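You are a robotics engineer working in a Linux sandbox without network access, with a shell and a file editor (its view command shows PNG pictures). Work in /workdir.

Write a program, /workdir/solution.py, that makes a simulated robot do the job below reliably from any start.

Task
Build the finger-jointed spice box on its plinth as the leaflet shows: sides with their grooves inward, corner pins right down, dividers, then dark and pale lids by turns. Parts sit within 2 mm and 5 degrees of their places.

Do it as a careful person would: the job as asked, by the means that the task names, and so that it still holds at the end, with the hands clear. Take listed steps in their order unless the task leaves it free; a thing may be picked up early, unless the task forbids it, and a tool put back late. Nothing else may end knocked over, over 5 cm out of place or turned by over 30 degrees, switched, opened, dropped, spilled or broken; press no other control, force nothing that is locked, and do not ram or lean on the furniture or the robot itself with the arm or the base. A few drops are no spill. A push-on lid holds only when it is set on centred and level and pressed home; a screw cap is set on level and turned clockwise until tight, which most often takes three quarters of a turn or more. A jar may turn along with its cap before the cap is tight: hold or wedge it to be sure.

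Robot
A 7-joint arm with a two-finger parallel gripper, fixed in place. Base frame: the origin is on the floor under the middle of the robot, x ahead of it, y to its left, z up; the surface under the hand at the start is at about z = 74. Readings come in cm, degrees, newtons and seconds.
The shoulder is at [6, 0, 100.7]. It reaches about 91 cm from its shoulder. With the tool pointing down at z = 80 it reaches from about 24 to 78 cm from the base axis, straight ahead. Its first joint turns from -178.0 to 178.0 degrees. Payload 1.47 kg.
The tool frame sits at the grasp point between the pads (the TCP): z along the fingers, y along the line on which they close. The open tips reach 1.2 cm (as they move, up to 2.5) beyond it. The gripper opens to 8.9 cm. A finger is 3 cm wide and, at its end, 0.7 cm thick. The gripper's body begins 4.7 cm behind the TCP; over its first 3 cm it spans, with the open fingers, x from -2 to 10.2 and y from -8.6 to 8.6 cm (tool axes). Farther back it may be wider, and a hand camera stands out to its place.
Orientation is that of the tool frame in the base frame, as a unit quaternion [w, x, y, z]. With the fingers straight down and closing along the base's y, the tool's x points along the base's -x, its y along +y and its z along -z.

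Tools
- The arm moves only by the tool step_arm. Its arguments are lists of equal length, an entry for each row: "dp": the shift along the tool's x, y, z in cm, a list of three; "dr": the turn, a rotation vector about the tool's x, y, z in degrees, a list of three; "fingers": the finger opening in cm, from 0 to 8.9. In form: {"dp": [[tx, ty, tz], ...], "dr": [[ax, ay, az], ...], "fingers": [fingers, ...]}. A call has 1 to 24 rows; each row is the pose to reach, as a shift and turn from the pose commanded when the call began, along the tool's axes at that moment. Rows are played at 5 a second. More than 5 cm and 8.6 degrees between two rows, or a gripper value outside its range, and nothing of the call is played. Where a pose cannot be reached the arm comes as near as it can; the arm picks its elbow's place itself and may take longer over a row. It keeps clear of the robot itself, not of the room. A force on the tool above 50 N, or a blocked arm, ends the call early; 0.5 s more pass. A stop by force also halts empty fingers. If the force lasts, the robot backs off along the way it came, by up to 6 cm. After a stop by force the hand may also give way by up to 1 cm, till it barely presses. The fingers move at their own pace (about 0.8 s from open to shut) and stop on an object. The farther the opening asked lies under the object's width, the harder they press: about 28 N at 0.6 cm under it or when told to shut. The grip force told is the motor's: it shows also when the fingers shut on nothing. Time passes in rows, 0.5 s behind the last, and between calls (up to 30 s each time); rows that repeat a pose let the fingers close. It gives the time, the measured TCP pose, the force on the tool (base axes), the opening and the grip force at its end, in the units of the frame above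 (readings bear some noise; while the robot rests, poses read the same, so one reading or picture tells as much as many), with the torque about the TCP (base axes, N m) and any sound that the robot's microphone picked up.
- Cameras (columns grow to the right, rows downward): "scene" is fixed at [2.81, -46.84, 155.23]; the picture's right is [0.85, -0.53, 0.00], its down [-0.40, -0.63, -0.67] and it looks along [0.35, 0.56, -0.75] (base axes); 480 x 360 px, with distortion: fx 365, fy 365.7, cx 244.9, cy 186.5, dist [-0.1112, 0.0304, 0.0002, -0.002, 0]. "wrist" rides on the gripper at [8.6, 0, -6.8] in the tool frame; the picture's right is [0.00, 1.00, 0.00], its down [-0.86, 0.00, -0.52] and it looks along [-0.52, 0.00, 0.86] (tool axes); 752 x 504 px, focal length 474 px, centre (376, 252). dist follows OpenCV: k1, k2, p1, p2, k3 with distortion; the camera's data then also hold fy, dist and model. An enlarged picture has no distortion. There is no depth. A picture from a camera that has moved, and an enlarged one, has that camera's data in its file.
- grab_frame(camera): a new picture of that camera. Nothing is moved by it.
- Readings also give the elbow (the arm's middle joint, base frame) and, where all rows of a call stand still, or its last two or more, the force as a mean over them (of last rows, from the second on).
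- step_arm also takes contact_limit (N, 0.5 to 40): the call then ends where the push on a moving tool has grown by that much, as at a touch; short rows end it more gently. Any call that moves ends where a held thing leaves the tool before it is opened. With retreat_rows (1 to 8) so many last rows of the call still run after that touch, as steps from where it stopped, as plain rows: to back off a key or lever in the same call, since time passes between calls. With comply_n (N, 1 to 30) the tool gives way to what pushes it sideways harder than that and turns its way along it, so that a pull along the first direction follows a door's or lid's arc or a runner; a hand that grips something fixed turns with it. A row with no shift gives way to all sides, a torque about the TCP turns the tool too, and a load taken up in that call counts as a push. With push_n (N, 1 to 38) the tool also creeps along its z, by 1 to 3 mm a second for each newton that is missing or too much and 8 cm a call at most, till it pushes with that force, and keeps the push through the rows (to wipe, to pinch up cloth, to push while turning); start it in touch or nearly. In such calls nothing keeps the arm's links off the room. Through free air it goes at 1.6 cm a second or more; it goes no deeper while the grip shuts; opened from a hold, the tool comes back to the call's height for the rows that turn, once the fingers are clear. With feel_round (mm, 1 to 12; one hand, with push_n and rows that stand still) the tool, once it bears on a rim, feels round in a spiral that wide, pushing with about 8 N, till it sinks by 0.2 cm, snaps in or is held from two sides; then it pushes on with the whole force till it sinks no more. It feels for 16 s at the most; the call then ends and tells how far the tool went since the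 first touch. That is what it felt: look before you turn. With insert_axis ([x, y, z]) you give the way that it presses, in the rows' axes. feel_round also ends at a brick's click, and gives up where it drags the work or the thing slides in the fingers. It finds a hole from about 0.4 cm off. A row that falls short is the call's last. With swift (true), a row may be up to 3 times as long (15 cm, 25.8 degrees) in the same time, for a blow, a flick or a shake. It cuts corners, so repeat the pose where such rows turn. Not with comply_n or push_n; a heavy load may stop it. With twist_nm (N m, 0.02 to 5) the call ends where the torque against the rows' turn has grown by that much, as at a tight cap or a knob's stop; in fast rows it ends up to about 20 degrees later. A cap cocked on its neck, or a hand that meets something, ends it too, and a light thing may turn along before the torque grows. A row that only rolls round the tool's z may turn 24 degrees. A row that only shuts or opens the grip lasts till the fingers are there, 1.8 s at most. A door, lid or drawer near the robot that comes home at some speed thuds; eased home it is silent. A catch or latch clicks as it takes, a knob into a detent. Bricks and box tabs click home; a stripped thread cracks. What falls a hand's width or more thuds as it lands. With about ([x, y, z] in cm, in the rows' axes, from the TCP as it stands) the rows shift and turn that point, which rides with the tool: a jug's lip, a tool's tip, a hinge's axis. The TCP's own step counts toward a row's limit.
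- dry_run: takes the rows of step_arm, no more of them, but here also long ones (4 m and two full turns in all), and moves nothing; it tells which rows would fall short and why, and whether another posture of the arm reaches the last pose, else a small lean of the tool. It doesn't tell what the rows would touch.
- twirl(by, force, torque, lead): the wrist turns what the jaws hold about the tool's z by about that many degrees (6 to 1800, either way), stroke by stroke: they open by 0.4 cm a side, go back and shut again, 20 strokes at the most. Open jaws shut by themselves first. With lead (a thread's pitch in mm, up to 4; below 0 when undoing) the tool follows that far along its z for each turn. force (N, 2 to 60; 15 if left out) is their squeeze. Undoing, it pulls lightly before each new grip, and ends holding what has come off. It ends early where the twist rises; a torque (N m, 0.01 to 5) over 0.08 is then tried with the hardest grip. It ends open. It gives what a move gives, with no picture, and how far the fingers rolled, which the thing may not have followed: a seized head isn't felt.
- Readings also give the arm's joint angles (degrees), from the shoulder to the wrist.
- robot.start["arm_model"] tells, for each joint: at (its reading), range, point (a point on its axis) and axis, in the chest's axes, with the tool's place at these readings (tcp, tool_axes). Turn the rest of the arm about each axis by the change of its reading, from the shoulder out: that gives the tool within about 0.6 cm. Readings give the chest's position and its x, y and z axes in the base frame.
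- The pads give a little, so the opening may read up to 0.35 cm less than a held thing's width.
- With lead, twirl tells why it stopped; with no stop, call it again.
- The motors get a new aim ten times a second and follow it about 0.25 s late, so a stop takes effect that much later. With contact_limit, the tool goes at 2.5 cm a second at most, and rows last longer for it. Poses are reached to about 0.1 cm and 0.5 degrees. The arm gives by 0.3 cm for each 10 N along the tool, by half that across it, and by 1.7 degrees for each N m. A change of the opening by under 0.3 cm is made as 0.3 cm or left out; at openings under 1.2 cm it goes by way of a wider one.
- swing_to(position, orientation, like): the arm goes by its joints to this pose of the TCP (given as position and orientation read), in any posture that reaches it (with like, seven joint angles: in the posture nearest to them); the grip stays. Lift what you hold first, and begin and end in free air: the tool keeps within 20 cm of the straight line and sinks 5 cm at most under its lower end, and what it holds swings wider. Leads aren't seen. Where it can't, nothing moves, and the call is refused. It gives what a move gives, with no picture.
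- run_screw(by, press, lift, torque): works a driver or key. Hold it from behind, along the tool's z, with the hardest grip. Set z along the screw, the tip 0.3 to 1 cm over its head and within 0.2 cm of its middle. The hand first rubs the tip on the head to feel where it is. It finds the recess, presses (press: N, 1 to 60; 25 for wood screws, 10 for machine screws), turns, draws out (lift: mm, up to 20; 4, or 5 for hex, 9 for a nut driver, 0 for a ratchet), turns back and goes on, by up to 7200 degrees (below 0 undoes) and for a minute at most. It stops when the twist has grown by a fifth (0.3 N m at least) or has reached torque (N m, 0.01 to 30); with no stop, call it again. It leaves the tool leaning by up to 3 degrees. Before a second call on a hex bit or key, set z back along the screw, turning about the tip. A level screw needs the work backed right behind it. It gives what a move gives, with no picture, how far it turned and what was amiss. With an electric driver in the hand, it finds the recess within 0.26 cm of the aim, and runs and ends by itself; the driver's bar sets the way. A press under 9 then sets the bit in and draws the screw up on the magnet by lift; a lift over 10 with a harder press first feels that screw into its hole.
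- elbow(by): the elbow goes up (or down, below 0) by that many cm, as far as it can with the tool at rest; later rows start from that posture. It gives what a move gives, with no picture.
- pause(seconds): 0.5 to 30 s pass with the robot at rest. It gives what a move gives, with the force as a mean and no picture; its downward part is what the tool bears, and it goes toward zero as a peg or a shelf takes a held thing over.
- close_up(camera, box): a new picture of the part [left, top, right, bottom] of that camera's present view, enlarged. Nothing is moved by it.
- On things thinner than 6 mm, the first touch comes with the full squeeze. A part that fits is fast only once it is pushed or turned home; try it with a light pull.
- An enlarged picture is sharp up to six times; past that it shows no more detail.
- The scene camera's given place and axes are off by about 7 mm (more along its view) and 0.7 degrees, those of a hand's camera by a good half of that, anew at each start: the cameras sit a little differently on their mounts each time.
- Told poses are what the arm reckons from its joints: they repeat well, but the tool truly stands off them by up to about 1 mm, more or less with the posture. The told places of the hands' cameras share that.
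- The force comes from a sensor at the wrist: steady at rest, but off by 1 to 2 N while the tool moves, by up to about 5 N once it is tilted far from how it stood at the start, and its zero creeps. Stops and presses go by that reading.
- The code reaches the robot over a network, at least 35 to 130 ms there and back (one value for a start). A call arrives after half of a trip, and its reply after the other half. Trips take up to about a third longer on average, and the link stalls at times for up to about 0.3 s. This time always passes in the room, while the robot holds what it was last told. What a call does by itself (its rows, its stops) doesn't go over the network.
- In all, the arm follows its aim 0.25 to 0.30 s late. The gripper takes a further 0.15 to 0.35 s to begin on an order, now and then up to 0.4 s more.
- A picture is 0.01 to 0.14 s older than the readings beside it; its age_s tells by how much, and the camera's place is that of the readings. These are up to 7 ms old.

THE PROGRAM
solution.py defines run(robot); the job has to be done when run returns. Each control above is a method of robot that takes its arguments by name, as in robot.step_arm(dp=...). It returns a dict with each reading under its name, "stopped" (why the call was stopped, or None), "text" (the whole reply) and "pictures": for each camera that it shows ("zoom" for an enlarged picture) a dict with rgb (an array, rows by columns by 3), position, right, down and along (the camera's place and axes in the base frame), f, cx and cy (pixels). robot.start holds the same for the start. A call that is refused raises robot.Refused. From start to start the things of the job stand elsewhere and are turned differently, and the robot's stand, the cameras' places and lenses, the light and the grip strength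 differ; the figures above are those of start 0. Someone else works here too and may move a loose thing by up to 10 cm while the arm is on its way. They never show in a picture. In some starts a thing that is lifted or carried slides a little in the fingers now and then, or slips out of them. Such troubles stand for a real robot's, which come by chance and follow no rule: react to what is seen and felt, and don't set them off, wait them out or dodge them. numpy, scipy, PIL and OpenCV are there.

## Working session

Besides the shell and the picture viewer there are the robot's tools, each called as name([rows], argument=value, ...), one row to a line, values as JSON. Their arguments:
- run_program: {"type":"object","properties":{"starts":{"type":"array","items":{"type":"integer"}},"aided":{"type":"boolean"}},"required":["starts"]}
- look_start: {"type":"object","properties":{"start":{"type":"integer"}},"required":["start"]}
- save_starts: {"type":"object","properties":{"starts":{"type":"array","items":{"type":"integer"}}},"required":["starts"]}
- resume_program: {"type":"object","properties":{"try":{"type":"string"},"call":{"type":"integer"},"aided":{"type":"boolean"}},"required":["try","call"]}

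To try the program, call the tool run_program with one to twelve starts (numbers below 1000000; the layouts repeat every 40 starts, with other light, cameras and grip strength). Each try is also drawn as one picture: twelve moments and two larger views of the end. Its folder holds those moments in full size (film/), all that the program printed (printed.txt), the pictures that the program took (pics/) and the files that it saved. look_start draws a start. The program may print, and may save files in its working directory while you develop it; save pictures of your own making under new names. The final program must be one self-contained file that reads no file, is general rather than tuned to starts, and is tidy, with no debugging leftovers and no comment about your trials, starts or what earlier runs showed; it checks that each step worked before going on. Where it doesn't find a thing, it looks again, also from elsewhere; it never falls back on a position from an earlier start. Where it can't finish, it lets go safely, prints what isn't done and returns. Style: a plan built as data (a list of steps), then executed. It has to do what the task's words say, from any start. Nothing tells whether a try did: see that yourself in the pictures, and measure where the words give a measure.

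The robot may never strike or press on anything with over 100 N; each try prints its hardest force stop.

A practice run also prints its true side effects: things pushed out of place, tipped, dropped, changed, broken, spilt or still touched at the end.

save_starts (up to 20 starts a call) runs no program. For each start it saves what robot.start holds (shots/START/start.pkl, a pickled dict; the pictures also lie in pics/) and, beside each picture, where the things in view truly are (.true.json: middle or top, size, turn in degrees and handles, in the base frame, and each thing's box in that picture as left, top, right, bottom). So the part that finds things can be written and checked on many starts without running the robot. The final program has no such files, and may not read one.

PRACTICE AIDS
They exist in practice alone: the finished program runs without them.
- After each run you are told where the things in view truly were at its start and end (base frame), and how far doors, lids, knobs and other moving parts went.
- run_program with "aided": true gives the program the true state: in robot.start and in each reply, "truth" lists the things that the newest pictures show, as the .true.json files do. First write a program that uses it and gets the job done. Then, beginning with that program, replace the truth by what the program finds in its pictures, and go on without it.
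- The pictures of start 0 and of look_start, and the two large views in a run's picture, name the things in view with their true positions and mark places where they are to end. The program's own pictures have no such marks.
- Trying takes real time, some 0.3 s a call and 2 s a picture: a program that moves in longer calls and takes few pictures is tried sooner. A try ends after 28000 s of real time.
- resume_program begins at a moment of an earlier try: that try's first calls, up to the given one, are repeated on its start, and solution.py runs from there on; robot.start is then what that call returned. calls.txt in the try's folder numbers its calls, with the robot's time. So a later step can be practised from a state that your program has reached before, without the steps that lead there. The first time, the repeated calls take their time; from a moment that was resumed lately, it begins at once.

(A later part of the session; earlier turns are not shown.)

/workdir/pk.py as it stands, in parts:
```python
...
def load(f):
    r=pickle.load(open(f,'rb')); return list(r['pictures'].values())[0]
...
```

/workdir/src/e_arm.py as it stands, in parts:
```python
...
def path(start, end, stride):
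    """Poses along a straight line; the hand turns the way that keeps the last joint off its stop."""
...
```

```bash
cd /workdir && cat src/h_job.py; cat build.py devtail.py resumetail.py dev.py
```

```text
# ---------------------------------------------------------------- the plan

@dataclass
class Handling:
    """How a kind of part is held and put in."""
    thickness: float        # between the pads
    tips: float             # the height of the fingertips over its foot
    shifts: tuple           # the places along it for the fingers, toward the camera
    turns: tuple            # the ways that the hand may stand to it
    spins: tuple            # the turns that leave it looking the same
    entry: float            # how far over its seat it may first touch
    guide: str = None       # the kind of part that it is lined up with
    nod: float = 0.2        # how far it may be off about the closing line when it is held
    swivel: float = 0.1     # the same, about the upright


HANDLING = {
    "long side": Handling(WALL, 3.5, (0.0, -3.0), (0, 180), (0,), FLOOR),
    "short side": Handling(WALL, 3.5, (0.0,), (0, 180), (0,), HEIGHT, "long side"),
    "pin": Handling(1.1, PIN_LENGTH - PIN_HEAD + 0.3, (0.0,), (0,), tuple(range(0, 360, 30)), PIN_LENGTH - PIN_HEAD, "long side", nod=0.4),
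    "long divider": Handling(PLY, 2.4, (0.0, -2.75), (0,), (0, 180), HEIGHT - FLOOR, "short side"),
    "cross divider": Handling(PLY, 3.2, (2.7,), (0,), (0, 180), HEIGHT - FLOOR, "long side"),
    "dark lid": Handling(1.6, LID_TOP + 0.3, (0.0,), tuple(range(0, 180, 15)), (0, 180), LID_TOP, "long side", swivel=3.0),
    "pale lid": Handling(1.6, LID_TOP + 0.3, (0.0,), tuple(range(0, 180, 15)), (0, 180), LID_TOP, "long side", swivel=3.0),
}
LEANS = (0, -10, -20, -30)
EASE = 0.05                 # the long sides stand this much apart, till the pins draw them in


@dataclass
class Step:
    name: str
    kind: str
    seat: Pose              # in the plinth's frame: x to the robot's left, y toward the robot
    method: str             # the method of Builder that puts the part there


PLAN = [
    Step("far long side", "long side", Pose.flat(0, -CORNER[1], 0, 0), "stand_up"),
    Step("near long side", "long side", Pose.flat(0, CORNER[1], 0, 180), "stand_up"),
    Step("left short side", "short side", Pose.flat(CORNER[0], 0, 0, 90), "slide_in"),
    Step("right short side", "short side", Pose.flat(-CORNER[0], 0, 0, -90), "slide_in"),
    *(Step(f"corner pin {n}", "pin", Pose.flat(x, y, HEIGHT + PIN_HEAD - PIN_LENGTH), "pin_in")
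      for n, (x, y) in enumerate(CORNERS, 1)),
    Step("long divider", "long divider", Pose.flat(0, 0, FLOOR), "lower_in"),
    *(Step(f"cross divider {n}", "cross divider", Pose.flat(x, 0, FLOOR, 90), "lower_in")
      for n, x in enumerate((0.0, BAY, -BAY), 1)),
    *(Step(f"{kind} on bay {n}", kind, Pose.flat((2.5 - n) * BAY, 0, HEIGHT - LID_PLUG, 90), "lower_in")
      for n, kind in enumerate(("dark lid", "pale lid") * 2, 1)),
]


# ---------------------------------------------------------------- doing it

CARRY = 12.5                # the height of a carried part's foot over the bench
OVERVIEW = 48.0             # the height of the camera over the bench for a search


class Builder:
    def __init__(self, robot):
        self.arm = Arm(robot)
        self.bench = 74.0
        self.plinth = self.leaflet = None
        self.home = self.datum = None   # the plinth's pose, and what it reads as from straight above
        self.loose = []             # the parts that have been seen and are not yet in the box
        self.seats = {}             # for each part in the box, where it belongs
        self.part = self.hold = None    # the part in hand, and its pose in the tool's frame

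    @property
    def scene(self):
        return [b for b in (self.plinth, self.leaflet) if b] + (self.plinth.riders if self.plinth else []) + self.loose

    # ------------------------------------------------------------ looking

    def viewpoint(self, at, distance, yaw, lean=PLUMB):
        """The tool pose from which the camera looks at a point."""
        seat = self.arm.seat
        axes = pointing(yaw, lean)
        return Pose(at - axes @ (seat.p + distance * seat.R[:, 2]), axes)

    def overview(self, at, yaw):
        self.rise(self.bench + OVERVIEW - 11)
        pose = self.viewpoint((at[0], at[1], self.bench), OVERVIEW, yaw)
        while spare_reach(pose) < 3:
            pose = pose.shifted(unit((SHOULDER - pose.p) * (1, 1, 0)))
        self.arm.swing(pose)
        return self.arm.look()

    def find_plinth(self):
        self.arm.look()
        for azimuth in (35, 0, 70, -35, 105, -70):
            view = self.overview(SHOULDER + turn((0, 0, azimuth)) @ (46, 0, 0), azimuth + 180)
            for plinth in sightings("plinth", view, self.bench, [], 1):
                if plinth.pose.inv(SHOULDER)[1] < 0:
                    plinth.pose = plinth.pose @ Pose.flat(0, 0, 0, 180)
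                self.plinth = plinth
                return view
        raise Trouble("the plinth is nowhere to be seen")

    def find_leaflet(self):
        plinth = self.plinth.pose
        for aside in (0, 12, -12):
            view = self.overview(plinth((aside, -12, 0)), plinth.yaw + 90)
            for pose in spot(view, self.bench, LEAFLET_FOOT, plinth.yaw + np.arange(-24, 25, 2), 1):
                self.leaflet = Body("leaflet", pose)
                return view
        raise Trouble("the leaflet is nowhere to be seen")

    def calibrate(self, views):
        """Measures the plinth from all round, and with it how the camera truly sits on the hand."""
        plinth = self.plinth.pose
        for yaw, lean, distance in ((90, PLUMB, 26), (0, 0, 26), (180, 0, 26), (180, PLUMB, 26), (90, -5, 24)):
            pose = self.viewpoint(plinth.p, distance, plinth.yaw + yaw, lean)
            self.arm.move(pose)
            views.append(self.arm.look())
        free = {self.plinth: (1, 1, 1, 0, 0, 2), self.arm.mount: (0.3, 0.3, 0.4, 0.4, 0.4, 0.4)}
        support = fit(free, views, (), (18, 12, 8, 5, 3, 2, 2))
        log("calibrated", ps(self.plinth.pose), ps(self.arm.mount.pose), support.values())  #D
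        if support[self.plinth] < 0.7:
            raise Trouble("the plinth could not be measured")
        self.home, self.bench = self.plinth.pose, self.plinth.pose.p[2] - LEDGE
        fit({self.plinth: (0.2, 0.2, 0.2, 0, 0, 0.3)}, [self.view_from_above()], (), (5, 3, 2, 2))
        self.datum = self.plinth.pose
        log("datum", *self.datum.offset_from(self.home))  #D

    def view_from_above(self):
        """A view of the box that is always taken in the same posture."""
        pose = self.viewpoint(self.home((0, 1.5, HEIGHT)), 25, self.home.yaw + 90)
        self.arm.opening = WIDE_OPEN
        self.arm.move(pose)
        self.arm.swing(pose)
        return self.arm.look()

    def wanted(self):
        """How many parts of each kind are yet to be found."""
        have = Counter(body.kind for body in self.loose + self.plinth.riders)
        return Counter(step.kind for step in PLAN) - have

    def search(self, kind):
        """Looks over the bench, place by place, till all parts of this kind are found."""
        places = [(34, 0), (-28, 4), (-28, -12), (34, 8), (-20, 12), (-38, -18), (0, 4), (24, -10), (-42, 4), (44, -4)]
        if kind not in ("long side", "short side", "long divider"):
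            places.sort(key=lambda place: place[0] > 0)
        for x, y in places:
            if not self.wanted()[kind]:
                break
            view = self.overview(self.home((x, y, 0)), self.home.yaw + 90)
            for each, count in self.wanted().items():
                for part in sightings(each, view, self.bench, self.scene, count):
                    if part.kind.endswith("side"):
                        face_grooves(part, view)
                    self.loose.append(part)
                    log("found", part.kind, part.pose.p, round(part.pose.yaw, 1))  #D
        if not any(part.kind == kind for part in self.loose):
            raise Trouble(f"no {kind} is to be seen")

    def locate_box(self, views, others):
        """Fits the box, whose told place wavers a little with the arm's posture, and other bodies."""
        self.plinth.put(self.home)
        return fit({self.plinth: (0.08, 0.08, 0.05, 0, 0, 0.1), **others}, views, self.scene, (5, 3, 2))

    # ------------------------------------------------------------ moving about

    def rise(self, z):
        """Lifts the tool to this height, and draws it in where the arm would not reach."""
        pose = self.arm.aim
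        if pose.p[2] < z - 0.5:
            pose = pose.shifted((z - pose.p[2]) * UP)
            while spare_reach(pose) < 2:
                pose = pose.shifted(unit((SHOULDER - pose.p) * (1, 1, 0)))
            self.arm.move(pose)

    def travel(self, goal):
        """Goes over to goal, passing in front of the leaflet."""
        def in_front(pose):
            return [pose.shifted(-self.home.R[:, 1] * y) for y in [self.home.inv(pose.p)[1]] if y < -2]

        self.arm.move(*in_front(self.arm.aim), *in_front(goal), goal)

    def raised(self, tool, part):
        """The tool pose that carries a part, now at the pose part, at the carrying height."""
        return tool.shifted((self.bench + CARRY - part.p[2]) * UP)

    def choose(self, step):
        """The best part for a step, the grasp on it, and the way round that it takes its seat."""
        handling, options = HANDLING[step.kind], []
        fingers = np.vstack([surface(box) for box in hand_shape(handling.thickness + 1.6).boxes[:4]])

        def easiest(pose, grasp, obstacles):
            spins = [Pose.flat(0, 0, 0, spin) for spin in handling.spins]
            costs = [awkwardness(pose @ spin @ grasp, self.raised(pose @ spin @ grasp, pose), fingers, obstacles)
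                     + abs(bearing(pose @ spin @ grasp) - 180) / 200 for spin in spins]
            return min(costs), spins[int(np.argmin(costs))]

        for lean in LEANS:
            for shift, yaw in itertools.product(handling.shifts, handling.turns):
                axes = pointing(yaw, lean)
                tips = turn((0, 0, yaw)) @ (-shift, 0, handling.tips - 1.5 * math.sin(math.radians(lean)))
                grasp = Pose(tips - finger_tip(handling.thickness) * axes[:, 2], axes)
                put_cost, put_spin = easiest(self.home @ step.seat, grasp, self.scene)
                for part in (p for p in self.loose if p.kind == step.kind):
                    cost, spin = easiest(part.pose, grasp, [b for b in self.scene if b is not part])
                    options.append((cost + put_cost - lean / 5 + abs(shift) / 2, part, spin @ grasp, put_spin @ spin.inv))
        cost, *choice = min(options, key=lambda option: option[0])
        log("choice", round(cost, 1), choice[0].pose.p, ps(choice[1]), "bearings", round(bearing(choice[0].pose @ choice[1])), round(bearing(self.home @ step.seat @ choice[2] @ choice[1])))  #D
        return choice

    # ------------------------------------------------------------ picking up

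    def sight(self, part):
        """Measures a loose part anew, and forgets it if it is no longer where it was."""
        view, before = self.arm.look(), part.pose
        support = fit({part: (0.3, 0.3, 0.03, 0.3, 0.3, 1)}, [view], self.scene, (14, 8, 5, 3, 2))[part]
        log("  sight", round(support, 2), *part.pose.offset_from(before))  #D
        keep(view, "sight", [part], self.scene)  #D
        if support < PROOF.get(part.kind, 0.65):
            self.loose.remove(part)
            raise Trouble(f"the {part.kind} has been moved")

    def pick(self, part, grasp):
        arm, handling = self.arm, HANDLING[part.kind]
        over = self.raised(part.pose @ grasp, part.pose)
        self.travel(over)
        arm.opening = handling.thickness + 3.0
        arm.swing(over)
        self.sight(part)
        arm.opening = handling.thickness + 1.6
        arm.move((part.pose @ grasp).shifted(4.0 * UP))
        self.sight(part)
        if arm.feel(part.pose @ grasp, 0.5):
            raise Trouble(f"the fingers met something beside the {part.kind}")
        arm.grip(0.0)
        log("  gripped", arm.width, arm.state["grip_force"], arm.force)  #D
        if abs(arm.width - handling.thickness) > 0.3:
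            raise Trouble(f"the fingers missed the {part.kind}")
        self.loose.remove(part)
        view = arm.look()
        self.part, self.hold = part, view.tool.inv @ part.pose
        keep(view, "gripped", [part], self.scene)  #D
        self.hold.p[1] = -(self.hold.R @ (0, 0, handling.tips + 1))[1]
        part.stand = None
        arm.move(self.raised(arm.aim, part.pose), stride=3.0)

    # ------------------------------------------------------------ putting in

    def measure_hold(self):
        """Measures the part in the fingers and the box in one picture."""
        view, part = self.arm.look(), self.part
        part.pose, handling = view.tool @ self.hold, HANDLING[part.kind]
        pads = Pose.flat(*view.tool((0, 0, 1.5)), heading(view.tool.R[:, 1]) - 90)
        firm = (0.04, 0.05, 0.04, 0.05, handling.nod, handling.swivel)
        loose = (0.3, 0.05, 0.4, 0.05, 3, handling.swivel)
        guesses = [refit(part, pads, freedom, np.outer(sags, -UP), [view], self.scene, reaches)
                   for freedom, sags, reaches in ((firm, [0.0], (6, 3, 2)), (firm, np.arange(0.2, 1.7, 0.1), (4, 2)),
                                                  (loose, (0.0, 0.4, 0.8, 1.2), (14, 8, 5, 3, 2)))]
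        part.pose = guesses[np.argmax([proof - doubt for doubt, (proof, _) in zip((0, 0.15, 0.25), guesses)])][1]
        log("  guesses", *[x for g in guesses for x in (round(g[0], 2), np.hstack((pads.inv @ g[1] @ (view.tool @ self.hold).inv @ pads).offset_from(Pose()))[[0, 2, 4]])])  #D
        support = self.locate_box([view], {Body("frame", pads, Shape(), riders=[part]): firm})
        log("  hold", round(support[part], 2), *part.pose.offset_from(view.tool @ self.hold), "box", *self.plinth.pose.offset_from(self.home))  #D
        keep(view, "hold", [part, self.plinth] + self.plinth.riders, self.scene)  #D
        self.hold = view.tool.inv @ part.pose

    def tool_for(self, seat, lift=0.0):
        return (self.plinth.pose @ seat @ self.hold.inv).shifted(lift * UP)

    def approach(self, seat, entry):
        """Brings the part to just over where it may first touch, measuring on the way."""
        self.travel(self.raised(self.tool_for(seat), self.plinth.pose @ seat))
        self.measure_hold()
        self.arm.move(self.tool_for(seat, entry + 1.8))
        self.measure_hold()

    def height_over(self, seat):
        return self.arm.tool.p[2] - self.tool_for(seat).p[2]

    def lined_up(self, kind, seat):
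        """The seat, shifted and turned as far as the parts that guide its two ends stand off theirs."""
        guides = [part for part in self.plinth.riders if part.kind == HANDLING[kind].guide]
        if not guides:
            return seat
        half, offsets = SHAPES[kind].corners[-1, 0], []
        for end in seat([(half, 0, 0), (-half, 0, 0)]) * (1, 1, 0) + HEIGHT * UP:
            guide = min(guides, key=lambda part: np.linalg.norm(self.seats[part].p - end))
            offsets.append(seat.R.T @ ((self.plinth.pose.inv @ guide.pose @ self.seats[guide].inv)(end) - end))
        x, y, _ = np.mean(offsets, 0)
        log("  lined up", *offsets)  #D
        return seat @ Pose.flat(x, y, 0, math.degrees((offsets[0][1] - offsets[1][1]) / (2 * half)))

    def stand_up(self, step, seat):
        self.lower_in(step, seat @ Pose((0, -EASE, 0)))

    def pin_in(self, step, seat):
        """The pin enters the sides where they stand, and draws them over the plinth's hole."""
        self.lower_in(step, seat, draw=True)

    def lower_in(self, step, seat, draw=False):
        arm, entry = self.arm, HANDLING[step.kind].entry
        mouth = self.lined_up(step.kind, seat)
        self.approach(mouth, entry)
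        lift = entry
        for x, y, yaw in NUDGES:
            top, foot = (pose @ Pose.flat(x, y, 0, yaw) for pose in (mouth, seat if draw else mouth))
            arm.move(self.tool_for(top, lift + 0.5))
            legs = ((top, max(lift - 0.6, 0.4), 0.12), (foot, min(1.2, max(lift - 0.6, 0.4)), 0.25), (foot, -1.2, 0.12))
            touched = any(arm.feel(self.tool_for(pose, z), stride, 12.0 if draw else 5.0) for pose, z, stride in legs)
            lift = self.height_over(seat)
            log("  lowered", (x, y, yaw), touched, round(lift, 2), arm.force, arm.state["wrist_torque"], "aim-tool", arm.aim.p - arm.tool.p)  #D
            if not touched:
                break
            if lift < 0.2:
                return
        raise Trouble(f"the {step.kind} does not go in")

    def slide_in(self, step, seat):
        arm = self.arm
        seat = seat @ Pose((seat.inv(self.lined_up(step.kind, seat).p)[0], 0, 0))
        outside = seat @ Pose((0, -WALL - 0.25, 0))
        self.approach(outside, HEIGHT)
        arm.feel(self.tool_for(outside, 0.6), 0.5)
        self.measure_hold()
        arm.move(self.tool_for(outside, 0.4))
        touched = arm.feel(self.tool_for(outside, -0.5), 0.08, 3.0)
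        lift = self.height_over(outside)
        log("  ledge", touched, round(lift, 2), arm.force, "aim-tool", arm.aim.p - arm.tool.p)  #D
        if not touched or lift > 0.25:
            raise Trouble("the short side does not stand on the ledge")
        arm.move(self.tool_for(outside, lift - 0.03))
        log("  rest", arm.force, self.height_over(outside))  #D
        touched = arm.feel(self.tool_for(seat, lift - 0.03), 0.12, 8.0)
        log("  slid", touched, arm.force, arm.tool.p - self.tool_for(seat).p)  #D

    def let_go(self, seat):
        arm, part = self.arm, self.part
        arm.grip(HANDLING[part.kind].thickness + 1.4)
        part.pose = self.plinth.pose @ seat
        self.plinth.riders.append(part)
        self.seats[part] = seat
        self.part = None
        return part

    def press(self, part):
        """Presses a part home with the shut fingers. Returns how far it then stands over its seat."""
        arm, axes = self.arm, pointing(heading(self.arm.aim.R[:, 1]) - 90)
        tool = Pose(part.pose(part.shape.corners[-1] * UP) - finger_tip(0) * axes[:, 2], axes)
        arm.move(arm.aim.shifted((tool.p[2] + 1.2 - arm.aim.p[2]) * UP), tool.shifted(1.2 * UP))
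        arm.grip(0.0)
        touched = arm.feel(tool.shifted(-1.2 * UP), 0.2, 12.0)
        log("  pressed", touched, arm.aim.p[2] - tool.p[2], arm.tool.p[2] - tool.p[2], arm.force)  #D
        return arm.aim.p[2] - tool.p[2]

    def inspect(self):
        """Measures where the parts of the box truly are."""
        view, newest = self.view_from_above(), self.plinth.riders[-1]
        self.plinth.put(self.datum)
        newest.pose = refit(newest, newest.pose, (0.5, 0.5, 0, 0, 0, 2), [np.zeros(3)], [view], self.scene, (8, 5, 3, 2))[1]
        support = fit({part: (0.1, 0.1, 0, 0, 0, 0.3) for part in self.plinth.riders}, [view], self.scene, (4, 3, 2))
        keep(view, "inspect", [self.plinth] + self.plinth.riders, self.scene)  #D
        return support

    def recover(self):
        """Gets clear after a trouble; a part that has left the fingers has to be found again."""
        arm = self.arm
        if self.part and arm.width < HANDLING[self.part.kind].thickness - 0.3:
            log("DROPPED", self.part.kind, arm.tool.p, "in box frame", self.home.inv(arm.tool.p))  #D
            self.part = None
        if not self.part:
            arm.grip(max(arm.opening, arm.width + 1.0))
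        self.rise(self.bench + CARRY + 10)

    def attempt(self, step):
        if not self.part:
            if self.wanted()[step.kind]:
                self.search(step.kind)
            part, grasp, self.spin = self.choose(step)
            self.pick(part, grasp)
        seat = step.seat @ self.spin
        getattr(self, step.method)(step, seat)
        part = self.let_go(seat)
        if not step.kind.endswith("side"):
            self.press(part)
        self.arm.move(self.raised(self.arm.aim, part.pose))
        support = self.inspect()
        for p, s in [list(self.seats.items())[i] for i in sorted({*range(min(4, len(self.seats)) if len(self.seats) < 9 else 0), len(self.seats) - 1})]: log("    ", p.kind, round(support[p], 2), *(lambda q: ((q.p - s.p)[:2], rotvec(q.R @ s.R.T)[2]))(self.plinth.pose.inv @ p.pose))  #D

    def do(self, step):
        log("==", step.name, self.arm.state["t"])  #D
        dump(self, PLAN.index(step))  #D
        for _ in range(3):
            try:
                return self.attempt(step)
            except Trouble as trouble:
                print(f"{step.name}: {trouble}")
                log("TROUBLE", trouble)  #D
                self.recover()
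        raise Trouble(step.name)


NUDGES = [(0, 0, 0), (0, 0, 0), (0, 0.1, 0), (0, -0.1, 0), (0.1, 0, 0), (-0.1, 0, 0)]


def run(robot):
    builder = Builder(robot)
    try:
        builder.calibrate([builder.find_plinth(), builder.find_leaflet()])
        log("leaflet", ps(builder.home.inv @ builder.leaflet.pose))  #D
        for step in PLAN:
            builder.do(step)
    except Trouble as trouble:
        print("not done:", trouble)
import glob,sys,re,base64,zlib
src=''.join(open(f).read() for f in sorted(glob.glob('/workdir/src/[a-z]_*.py')))
if 'final' in sys.argv:
    src=''.join(l for l in src.splitlines(True) if not l.rstrip().endswith('#D'))
else:
    src+=open('/workdir/devtail.py').read()
    if 'resume' in sys.argv:   # build.py resume RUN N
        d=sorted(glob.glob(f'/workdir/runs/{sys.argv[2]}*'))[-1]; n=int(sys.argv[3])
        blob=base64.b64encode(zlib.compress(open(f'{d}/state_{n:02d}.pk','rb').read())).decode()
        src+=f"\nBLOB={blob!r}\n"+open('/workdir/resumetail.py').read()
        t=[float(l.split()[-1]) for l in open(d+'/log.txt') if l.startswith('==')]
        first=min(int(f[-5:-3]) for f in glob.glob(d+'/state_*.pk'))
        calls=[l.split() for l in open(d+'/calls.txt') if l[0].isdigit()]
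        print(d, 'call', [c for c in calls if float(c[1])<=t[n-first]+.04][-2:])
open('/workdir/solution.py','w').write(src)
compile(src,'s','exec'); print(len(src.splitlines()),'lines')


import pickle, time
np.set_printoptions(precision=2, suppress=True, linewidth=200)
_LOG = open("log.txt", "w"); _N = [0]
def log(*a):
    print(*[round(float(x), 3) if isinstance(x, (float, np.floating)) else x for x in a], file=_LOG, flush=True)
def ps(p): return f"{p.p} {rotvec(p.R)}"
def keep(view, name, bodies, scene):
    _N[0] += 1
    every = list(dict.fromkeys(list(bodies) + list(scene)))
    pickle.dump(dict(rgb=cv2.imencode(".png", view.rgb)[1], f=view.f, centre=view.centre, told=(view.told.p, view.told.R), tool=(view.tool.p, view.tool.R),
                     mount=(view.mount.pose.p, view.mount.pose.R), hand=view.hand.shape.boxes, n=len(bodies),
                     bodies=[(b.kind, b.pose.p, b.pose.R, b.stand) for b in every]), open(f"v{_N[0]:03d}_{name}.pk", "wb"))
    log(f"      [v{_N[0]:03d}]")

import sys, types, base64, zlib
def _module():
    m = types.ModuleType(__name__); m.__dict__.update(_G); sys.modules[__name__] = m
_G = globals()
def dump(builder, n):
    _module(); arm = builder.arm; robot, state = arm.robot, arm.state
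    arm.robot = arm.state = None
    pickle.dump((n, state["t"], builder), open(f"state_{n:02d}.pk", "wb"))
    arm.robot, arm.state = robot, state
def resumed(robot, blob):
    _module(); n, t, builder = pickle.loads(zlib.decompress(base64.b64decode(blob)))
    builder.arm.robot, builder.arm.state = robot, robot.start
    for b in builder.scene: b.shape = SHAPES[b.kind]
    log("RESUMED", n, t, robot.start["t"])
    return builder, n

def run(robot):
    builder, n = resumed(robot, BLOB)
    try:
        for step in PLAN[n:]:
            builder.do(step)
    except Trouble as trouble:
        print("not done:", trouble)
import pickle,glob,os,json,sys
exec(''.join(open(f).read() for f in sorted(glob.glob('/workdir/src/[a-d]_*.py'))))
from PIL import Image, ImageDraw
np.set_printoptions(precision=3,suppress=True,linewidth=170)
def tool_of(st):
    q=st['orientation']; return Pose(st['position'],Rotation.from_quat(list(q[1:])+[q[0]]).as_matrix())
def view_of(f,mount):
    r=pickle.load(open(f,'rb')); st=r.get('state',r); p=r['pictures'].get('wrist') or r['pictures']['zoom']
    v=View(p,tool_of(st),st['width'],mount); v.truth=r.get('truth'); v.name=os.path.basename(f); return v
def draw(view,bodies,scene=(),sc=1.0,reach=2):
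    im=Image.fromarray(view.rgb).resize((int(752*sc),int(504*sc)),Image.LANCZOS); d=ImageDraw.Draw(im)
    for b in bodies:
        l=outline(b,view,list(dict.fromkeys(list(bodies)+list(scene))))
        if not len(l.local): continue
        l.search(reach)
        for p,m,f,w in zip((l.pixels()+.5)*sc,l.misses(),l.found,l.weight):
            c=('lime' if w>.5 else 'cyan') if f and abs(m)<1.5 else 'red'
            d.rectangle([p[0]-.6,p[1]-.6,p[0]+.6,p[1]+.6],fill=c)
    d.text((3,3),getattr(view,'name',''),fill='yellow')
    return im
def sheet(ims,out='/workdir/pics/a.png',cols=2):
    w=max(i.width for i in ims);h=max(i.height for i in ims)
    M=Image.new('RGB',(w*cols,h*((len(ims)+cols-1)//cols)))
    for k,i in enumerate(ims): M.paste(i,((k%cols)*w,(k//cols)*h))
    M.save(out)
def ps(p): return f"{p.p} {rotvec(p.R)}"
KIND={'long finger-jointed side':'long side','short finger-jointed side':'short side','long divider':'long divider','cross divider':'cross divider','brass corner pin':'pin','walnut bay lid':'dark lid','pine bay lid':'pale lid'}
def bodies_of(truth):
    return [Body(KIND[t['name']],Pose.flat(t['centre'][0],t['centre'][1],t['foot_top_z'][0],t['yaw'])) for t in truth if t['name'] in KIND]
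def slabs(B):
    return [Body('rack',b.pose,Shape().solid('dark',[block(30,8,(-.4,1.4)) if b.kind!='pin' else block(4,4,(-.6,3))])) for b in B if 'lid' not in b.kind]
def fitted(s):
    p,R,L=pickle.load(open(f'runs/008_start{s}/fit.pk','rb'))
    return Body('mount',Pose(p,R),Shape()),[Body(k,Pose(a,b)) for k,a,b in L]
def kept(f):
    r=pickle.load(open(f,'rb')); told=Pose(*r['told'])
    pic=dict(rgb=cv2.imdecode(r['rgb'],1),f=r['f'],cx=r['centre'][0]+.5,cy=r['centre'][1]+.5,position=told.p,right=told.R[:,0],down=told.R[:,1],along=told.R[:,2])
    v=View(pic,Pose(*r['tool']),1,Body('mount',Pose(*r['mount']),Shape())); v.hand.shape.boxes=r['hand']; v.name=os.path.basename(f)
    B=[Body(k,Pose(p,R),stand=s) for k,p,R,s in r['bodies']]
    return v,B[:r['n']],[x for b in B for x in b.with_stand]
```

View /workdir/start0/pics/000_scene.png

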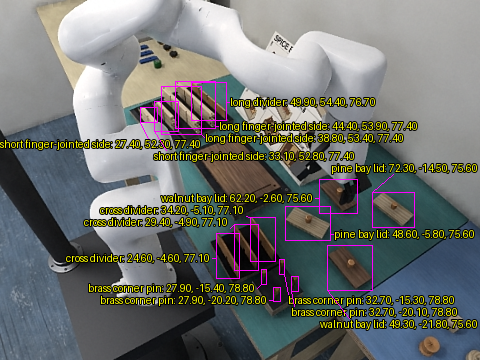

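```bash
cd /workdir && ls runs; ls runs/015_start0 | head -20; cat lg.sh; head -c 5000 runs/015_start0/log.txt; cat t1.py t7.py t8.py t9.py show.py
```

```text
002_start1
004_start3
005_start0
006_start1
007_start1
008_start11
008_start15
008_start16
008_start2
008_start23
008_start30
009_start0
010_start0
011_start0
012_start1
013_start1
014_start1
015_start0
015_start1
015_start2
015_start3
calls.txt
film
film.png
log.txt
pics
printed.txt
solution.py
state_00.pk
state_01.pk
state_02.pk
state_03.pk
state_04.pk
state_05.pk
state_06.pk
state_07.pk
state_08.pk
state_09.pk
state_10.pk
state_11.pk
state_12.pk
#!/bin/bash
d=$(ls -d runs/$1* | tail -1); cut -c1-230 $d/log.txt | grep -v '^found\|^  swing\|STOP stopped in row [0-9]*: the force on' | sed ':a;N;$!ba;s/\n      \[v/ [v/g' | sed 's/  */ /g; s/\[ /[/g; s/ \]/]/g'
  swing [34.1, -34.4, 0.7, 135.0, 0.7, 48.6, -0.5] None [-0.03 -0.02  0.01]
  swing [28.5, -20.5, 1.4, 123.4, -18.3, 51.0, 38.2] None [ 0.02 -0.05 -0.06]
calibrated [41.77 20.34 76.12] [ 0.   -0.   90.07] [-0.08 -0.46  0.15] [ 0.2  -0.09  0.17] dict_values([np.float64(0.9822169531713101)])
  swing [42.9, -36.7, -0.5, 157.5, -33.1, 40.2, 64.5] None [-0.    0.02 -0.05]
datum [ 0.   -0.02 -0.  ] [-0. -0.  0.]
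leaflet [  8.94 -13.48  -2.12] [ 0.    0.   -5.85]
== far long side 32.8
  swing [88.4, 22.9, -25.9, 72.4, -18.7, 74.2, 68.5] None [-0.05  0.1   0.01]
found long side [38.74 53.43 74.21] 95.2
found long side [44.43 53.96 74.22] 95.2
found short side [33.08 52.92 74.26] 95.2
found short side [27.41 52.4  74.27] 95.2
found long divider [49.89 54.46 74.25] 95.2
found cross divider [49.69 54.89 74.33] 95.2
choice 0.5 [38.74 53.43 74.21] [0.   0.   6.05] [180.  -0.   0.] bearings 217 244
  swing [58.7, 33.0, -0.3, 78.4, 0.1, 68.6, -36.8] None [-0.   -0.01  0.  ]
  sight 1.0 [-0.02  0.01 -0.  ] [ 0.04 -0.03 -0.04]
      [v001]
  sight 0.98 [-0.01  0.01  0.03] [ 0.08 -0.09  0.  ]
      [v002]
  gripped 1.39 27.9 [ 0.5 -0.2  0. ]
      [v003]
  guesses 0.38 [0.   0.01 0.01] 0.95 [-0.02 -0.47  0.01] 0.97 [-0.03 -0.45 -0.09]
  hold 0.98 [ 0.03  0.03 -0.46] [-0.    0.02  0.05] box [ 0.03 -0.    0.03] [ 0.   -0.   -0.01]
      [v004]
  guesses 0.97 [-0.  0.  0.] 0.75 [-0.01 -0.12  0.18] 0.97 [-0.01  0.    0.01]
  hold 0.97 [0.01 0.   0.  ] [-0.   -0.01  0.01] box [-0.02  0.03 -0.02] [ 0.    0.   -0.01]
      [v005]
  STOP stopped in row 7: the force on the tool  [ 0.1 -0.4  0.1] 1.39
  lowered (0, 0, 0) True 0.08 [ 0.1 -0.4  0.1] [0.12, 0.02, -0.01] aim-tool [-0.01  0.02 -0.03]
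  swing [42.8, -36.8, -0.5, 157.5, -32.7, 40.2, 64.0] None [ 0.01  0.   -0.04]
      [v006]
     long side 0.98 [ 0.03 -0.06] 0.101
== near long side 79.2
choice 0.9 [44.43 53.96 74.22] [0.   0.   6.05] [180.  -0.   0.] bearings 221 56
  swing [53.7, 42.1, 1.4, 63.5, -0.9, 74.4, -40.4] None [-0.05 -0.03  0.04]
  sight 1.0 [-0.03  0.05 -0.  ] [ 0.07 -0.02 -0.05]
      [v007]
  sight 0.96 [ 0.02 -0.04  0.03] [ 0.08 -0.05  0.  ]
      [v008]
  gripped 1.39 28.0 [-0.1  0.3  0.9]
      [v009]
  guesses 0.86 [-0.01  0.02  0.02] 0.53 [-0.02 -0.18  0.09] 0.73 [ 0.08 -0.02 -0.94]
  hold 0.94 [0.02 0.04 0.04] [-0.   -0.06 -0.01] box [-0.03 -0.01  0.01] [-0.    0.   -0.03]
      [v010]
  guesses 0.96 [ 0.01 -0.   -0.03] 0.83 [ 0.02 -0.08  0.3 ] 0.96 [ 0.01  0.   -0.08]
  hold 0.96 [-0.01 -0.   -0.  ] [-0.    0.05 -0.01] box [ 0.   -0.02  0.04] [-0.   -0.   -0.02]
      [v011]
  STOP stopped in row 7: the force on the tool  [ 0.1 -0.1 -0.9] 1.39
  lowered (0, 0, 0) True 0.02 [ 0.1 -0.1 -0.9] [0.01, 0.0, 0.01] aim-tool [-0.   -0.03 -0.01]
  swing [52.9, -37.2, -9.8, 156.9, -40.7, 43.7, 69.9] None [ 0.01 -0.05 -0.02]
      [v012]
     long side 0.97 [ 0.05 -0.07] 0.091
     long side 0.95 [0.12 0.1 ] 0.137
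== left short side 119.6
choice 3.1 [27.41 52.4  74.27] [0.   0.   6.05] [180.  -0.   0.] bearings 207 318
  swing [67.7, 20.5, 0.2, 97.3, -0.3, 62.4, -27.1] None [0.01 0.02 0.01]
  sight 0.99 [ 0.01  0.04 -0.  ] [ 0.02 -0.07 -0.01]
      [v013]
  sight 0.99 [-0.   -0.01 -0.01] [ 0.02  0.05 -0.01]
      [v014]
  gripped 1.39 27.5 [ 0.5 -0.4  0.1]
      [v015]
  lined up [ 0.13 -0.12  0.  ] [-0.05 -0.05  0.  ]
  guesses 0.93 [ 0.01 -0.01 -0.14] 0.88 [ 0.06 -0.16  0.08] 0.92 [ 0.    0.03 -0.37]
  hold 0.93 [-0.03  0.03  0.  ] [-0.01  0.22 -0.03] box [-0.02 -0.   -0.04] [-0.    0.    0.03]
      [v016]
  guesses 0.94 [-0.    0.02 -0.05] 0.88 [ 0.04 -0.13  0.18] 0.94 [-0.01  0.03 -0.12]
  hold 0.94 [-0.    0.    0.02] [-0.01  0.07 -0.03] box [-0.04 -0.04 -0.  ] [-0.    0.    0.03]
      [v017]
  guesses 0.93 [-0.    0.   -0.03] 0.83 [ 0.04 -0.15  0.14] 0.92 [-0.    0.01 -0.06]
  hold 0.92 [-0. -0.  0.] [-0.01  0.04  0.01] box [-0.03 -0.04 -0.04] [-0.   -0.    0.03]
      [v018]
  STOP stopped in row 6: the force on the tool  [ 0.4 -0.1  0.6] 1.39
  ledge True 0.11 [ 0.4 -0.1  0.6] aim-tool [-0.01  0.02 -0.01]
  rest [ 0.3 -0.2  0.5] 0.107
  slid False [0.4 0.  0.3] [-0.02 -0.01  0.12]
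  swing [43.0, -36.9, -0.6, 157.5, -32.9, 40.3, 64.4] None [0.02 0.02 0.07]
      [v019]
     long side 0.97 [ 0.04 -0.05] 0.088
     long side 0.97 [0.07 0.1 ] 0.16
     short side 1.0 [0.14 0.07] -0.249
== right short side 167.0
choice 0.2 [33.08 52.92 74.26] [0.   0.   6.05] [180.  -0.   0.] bearings 212 166
  swing [61.6, 26.1, 1.6, 89.1, -0.6, 64.8, -32.0] None [0.01 0.05 0.01]
  sight 1.0 [ 0.    0.04 -0.01] [ 0.03  0.   -0.06]
      [v020]
  sight 0.99 [-0.01  0.    0.02] [0.05 0.01 0.05]
      [v021]
  gripped 1.39 27.8 [ 0.3 -0.4  0.6]
      [v022]
  lined up [0.07 0.04 0.  ] [-0.07  0.07  0.  ]
  guesses 0.93 [-0.    0.01  0.01] 0.8 [ 0.02 -0.15  0.04] 0.93 [-0.01  0.01  0.01]
  hold 0.93 [0.01 0.   0.01] [ 0.01 -0.01  0.08] box [-0.01  0.01  0.02] [-0.   -0.   -0.02]
      [v023]
  guesses 0.91 [ 0.   -0.   -0.01] 0.82 [ 0.02 -0.14  0.04] 0.91 [ 0.    0.   -0.03]
  hofrom dev import *
import time
mount=Body('mount',Pose(),Shape())
V=[view_of(f'runs/006_start1/pl{i}.pkl',mount) for i in range(9)]
for v in V: print(ps(v.tool.inv@v.told))
pl=Body('plinth',Pose.flat(46.8,20.3,76.3,90))
t=time.time()
print(fit({pl:(1,1,1,.1,.1,2),mount:(.3,.3,.3,.4,.4,.4)},V,reaches=(16,10,6,4,3,2,2)).values(),time.time()-t)
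print(ps(pl.pose),ps(mount.pose))
for v in V:
    b=Body('plinth',pl.pose); s=fit({b:(1,1,1,0,0,2)},[v],reaches=(3,2,2)); l=outline(b,v,[]); l.search(2)
    print(v.name,*b.pose.offset_from(pl.pose),round(s[b],2),np.median(np.abs(l.misses())).round(2))
# per feature residuals
acc={}
for v in V:
    b=Body('plinth',pl.pose); fit({b:(1,1,0.01,0,0,2)},[v],reaches=(3,2,2)); l=outline(b,v,[]); l.search(3)
    d=np.linalg.norm(b.pose(l.local)-v.camera.p,axis=1); m=l.misses()*d/v.f
    for p,mm,f,w in zip(l.local,m,l.found,l.weight):
        if not f: continue
        if abs(p[0])<12 and abs(p[1])<6.5:
            q=np.abs(p[:2])-CORNER; k='hole '+('x' if abs(q[0])>abs(q[1]) else 'y')+('out' if q[np.abs(q).argmax()]>0 else 'in')
        else: k=('end' if abs(p[0])>12.6 else 'long')+(' top' if p[2]>-.3 else ' bottom')+str(w)
        acc.setdefault(k,[]).append(mm)
for k,a in sorted(acc.items()): print(k,len(a),np.median(a).round(3),np.std(a).round(3))
sheet([draw(V[i],[pl]) for i in (0,1,5,6)])
from dev import *
ims=[]
for n in (34,35,41,42,48,49,57,58):
    v,B,S=kept(glob.glob(f'runs/012_start1/v{n:03d}_*.pk')[0]); part=B[0]; part.pose=p0=v.tool@Pose((0,0,9.75),np.diag([1,-1,-1]))
    firm, loose = (0.04, 0.05, 0.04, 0.05, 0.4, .1), (0.3, 0.05, 0.4, 0.05, 3, .1)
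    G=[refit(part, v.tool, freedom, np.outer(sags, -UP), [v], S, reaches) for freedom, sags, reaches in ((firm, [0.0], (6, 3, 2)), (firm, np.arange(0.3, 1.7, 0.1), (4, 2)),(loose, (0.0, 0.4, 0.8, 1.2), (14, 8, 5, 3, 2)))]
    print(n,*[x for g in G for x in (round(g[0],2),np.hstack(g[1].offset_from(p0))[[0,1,2,4]])])
    part.pose=G[0][1]; ims.append(draw(v,[part],S,4).crop((355*4,195*4,425*4,415*4)))
sheet(ims,cols=8)
from dev import *
mount=Body('mount',Pose(),Shape())
V=[view_of(f'runs/006_start1/pl{i}.pkl',mount) for i in range(9)]
def ps_(L,W,z,ch):
    shape = Shape().board("dark", [block(L, W, (-LEDGE, z))], ch, 0.5)
    shape.board("walnut", [block(25.5, 14.4, (z, 0))], spacing=0.5)
    shape.edges = shape.edges[shape.edges[:, [8, 11]].max(1) > 0.5]
    shape.solid("walnut", [block(21.4, 10.3, (0, FLOOR))])
    return shape.holes("walnut", [(x, y, 0) for x, y in CORNERS], BORE)
for L,W,z,ch in ((30.05,19.0,-.9,0),(30.0,18.95,-.85,0),(29.95,18.9,-.8,0),(29.9,18.8,-.75,0),(30.1,19.0,-.8,0.05),(30.1,19.0,-.85,0.03)):
    pl=Body('plinth',Pose.flat(46.8,20.3,76.24,89.8),ps_(L,W,z,ch)); mount.pose=Pose()
    s=fit({pl:(1,1,1,0,0,2),mount:(.3,.3,.3,.4,.4,.4)},V,reaches=(16,10,6,4,3,2,2))
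    acc={}
    for v in V:
        b=Body('plinth',pl.pose,pl.shape); fit({b:(1,1,0.01,0,0,2)},[v],reaches=(3,2,2)); l=outline(b,v,[]); l.search(3)
        d=np.linalg.norm(b.pose(l.local)-v.camera.p,axis=1); m=l.misses()*d/v.f
        for p,mm,f,w in zip(l.local,m,l.found,l.weight):
            if f and p[2]<-.5: acc.setdefault('end' if abs(p[0])>L/2-.15 else 'long',[]).append(mm)
    print(L,W,z,ch,round(s[pl],3),[(k,np.median(a).round(3),np.std(a).round(3)) for k,a in sorted(acc.items())])
from dev import *
ims=[]
for s in (2,11,15,16,23,30):
    mount,B=fitted(s)
    v=view_of(f'runs/008_start{s}/mid.pkl',mount); look=LOOKS['plinth'][0]
    for pose in spot(v, 74 + look.top, look.patches, np.arange(0, 180, look.turn_step), 1):
        b=Body('plinth',pose@look.below); r=fit({b:(1,1,.1,0,0,3)},[v],(),(9,5,3,2))[b]
        c=b.pose(b.shape.corners)
        print(s,round(r,2),v.shows(v.project(c)).all(), np.isinf(cast(v.camera.p,c,[v.hand])[0]).all())
        ims.append(draw(v,[b],sc=.7))
sheet(ims,cols=3)
from dev import *
run=sorted(glob.glob(f'runs/{sys.argv[1]}*'))[-1]; sc=float(sys.argv[2]); ims=[]
for n in sys.argv[3:]:
    v,B,S=kept(glob.glob(f'{run}/v{int(n):03d}_*.pk')[0]); ims.append(draw(v,B,S,sc))
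sheet(ims,cols=2 if len(ims)<=4 else 3)
```

```bash
cd /workdir && python3 - <<'E'
import json
t=json.load(open('shots/0/pics/000_scene.true.json')) if __import__('os').path.exists('shots/0/pics/000_scene.true.json') else None
import glob; print(glob.glob('shots/0/*')+glob.glob('shots/0/*/*'))
if t: 
    L=t if isinstance(t,list) else t.get('things',t)
    for x in L: print({k:v for k,v in x.items() if k!='box'})
E
cat runs/015_start0/printed.txt | tail -5; grep -h "DROPPED\|TROUBLE\|SOUND" runs/015*/log.txt | cut -c1-260
```

```text
['shots/0/start.pkl', 'shots/0/pics', 'shots/0/pics/000_wrist.true.json', 'shots/0/pics/000_scene.png', 'shots/0/pics/000_wrist.json', 'shots/0/pics/000_scene.json', 'shots/0/pics/000_scene.true.json', 'shots/0/pics/000_wrist.png']
{'name': 'long finger-jointed side', 'centre': [38.8, 53.4, 77.4], 'size': [24.3, 1.4, 6.0], 'yaw': 95.0, 'tilt': 0, 'foot_top_z': [74.4, 80.4]}
{'name': 'short finger-jointed side', 'centre': [27.4, 52.3, 77.4], 'size': [13.2, 1.4, 6.0], 'yaw': 95.0, 'tilt': 0, 'foot_top_z': [74.4, 80.4]}
{'name': 'long finger-jointed side', 'centre': [44.4, 53.9, 77.4], 'size': [24.3, 1.4, 6.0], 'yaw': 95.0, 'tilt': 0, 'foot_top_z': [74.4, 80.4]}
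{'name': 'short finger-jointed side', 'centre': [33.1, 52.8, 77.4], 'size': [13.2, 1.4, 6.0], 'yaw': 95.0, 'tilt': 0, 'foot_top_z': [74.4, 80.4]}
{'name': 'long divider', 'centre': [49.9, 54.4, 76.7], 'size': [22.1, 0.5, 4.7], 'yaw': -85.0, 'tilt': 0, 'foot_top_z': [74.4, 79.1]}
{'name': 'cross divider', 'centre': [24.6, -4.6, 77.1], 'size': [11.0, 0.5, 5.5], 'yaw': -93.0, 'tilt': 0, 'foot_top_z': [74.4, 79.9]}
{'name': 'cross divider', 'centre': [29.4, -4.9, 77.1], 'size': [11.0, 0.5, 5.5], 'yaw': -93.0, 'tilt': 0, 'foot_top_z': [74.4, 79.9]}
{'name': 'cross divider', 'centre': [34.2, -5.1, 77.1], 'size': [11.0, 0.5, 5.5], 'yaw': -93.0, 'tilt': 0, 'foot_top_z': [74.4, 79.9]}
{'name': 'brass corner pin', 'centre': [27.9, -15.4, 78.8], 'size': [1.1, 1.1, 8.5], 'yaw': -89.0, 'tilt': 0, 'foot_top_z': [74.6, 83.1]}
{'name': 'brass corner pin', 'centre': [32.7, -15.3, 78.8], 'size': [1.1, 1.1, 8.5], 'yaw': -89.0, 'tilt': 0, 'foot_top_z': [74.6, 83.1]}
{'name': 'brass corner pin', 'centre': [27.9, -20.2, 78.8], 'size': [1.1, 1.1, 8.5], 'yaw': -89.0, 'tilt': 0, 'foot_top_z': [74.6, 83.1]}
{'name': 'brass corner pin', 'centre': [32.7, -20.1, 78.8], 'size': [1.1, 1.1, 8.5], 'yaw': -89.0, 'tilt': 0, 'foot_top_z': [74.6, 83.1]}
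{'name': 'walnut bay lid', 'centre': [62.2, -2.6, 75.6], 'size': [10.8, 5.4, 3.3], 'yaw': -92.0, 'tilt': 0, 'foot_top_z': [74.0, 77.3]}
{'name': 'pine bay lid', 'centre': [48.6, -5.8, 75.6], 'size': [10.8, 5.4, 3.3], 'yaw': -65.0, 'tilt': 0, 'foot_top_z': [74.0, 77.3]}
{'name': 'walnut bay lid', 'centre': [49.3, -21.8, 75.6], 'size': [10.8, 5.4, 3.3], 'yaw': -91.0, 'tilt': 0, 'foot_top_z': [74.0, 77.3]}
{'name': 'pine bay lid', 'centre': [72.3, -14.5, 75.6], 'size': [10.8, 5.4, 3.3], 'yaw': -82.0, 'tilt': 0, 'foot_top_z': [74.0, 77.3]}
cross divider 3: the cross divider has been moved
pale lid on bay 2: stopped in row 7: the held thing left the tool; the commanded pose is now the measured one
TROUBLE the cross divider has been moved
  SOUND est position: [0.01, 0.01, 100.7]
TROUBLE stopped in row 7: the held thing left the tool; the commanded pose is now the measured one
DROPPED pale lid [48.55 -5.81 90.63] in box frame [-26.16  -6.75  14.51]
TROUBLE the long divider does not go in
TROUBLE the long divider does not go in
TROUBLE the long divider does not go in
TROUBLE stopped in row 5: the held thing left the tool; the commanded pose is now the measured one
DROPPED long side [ 6.29 72.26 91.23] in box frame [31.41 -3.76 15.12]
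TROUBLE stopped in row 6: the held thing left the tool; the commanded pose is now the measured one
DROPPED cross divider [34.83 33.67 92.15] in box frame [-16.07   3.25  16.04]
TROUBLE the cross divider does not go in
TROUBLE the cross divider does not go in
TROUBLE the cross divider does not go in
TROUBLE stopped in row 5: the held thing left the tool; the commanded pose is now the measured one
DROPPED long divider [54.21 47.36 90.  ] in box frame [ 31.99 -12.33  13.82]
TROUBLE no long divider is to be seen
TROUBLE no long divider is to be seen
```

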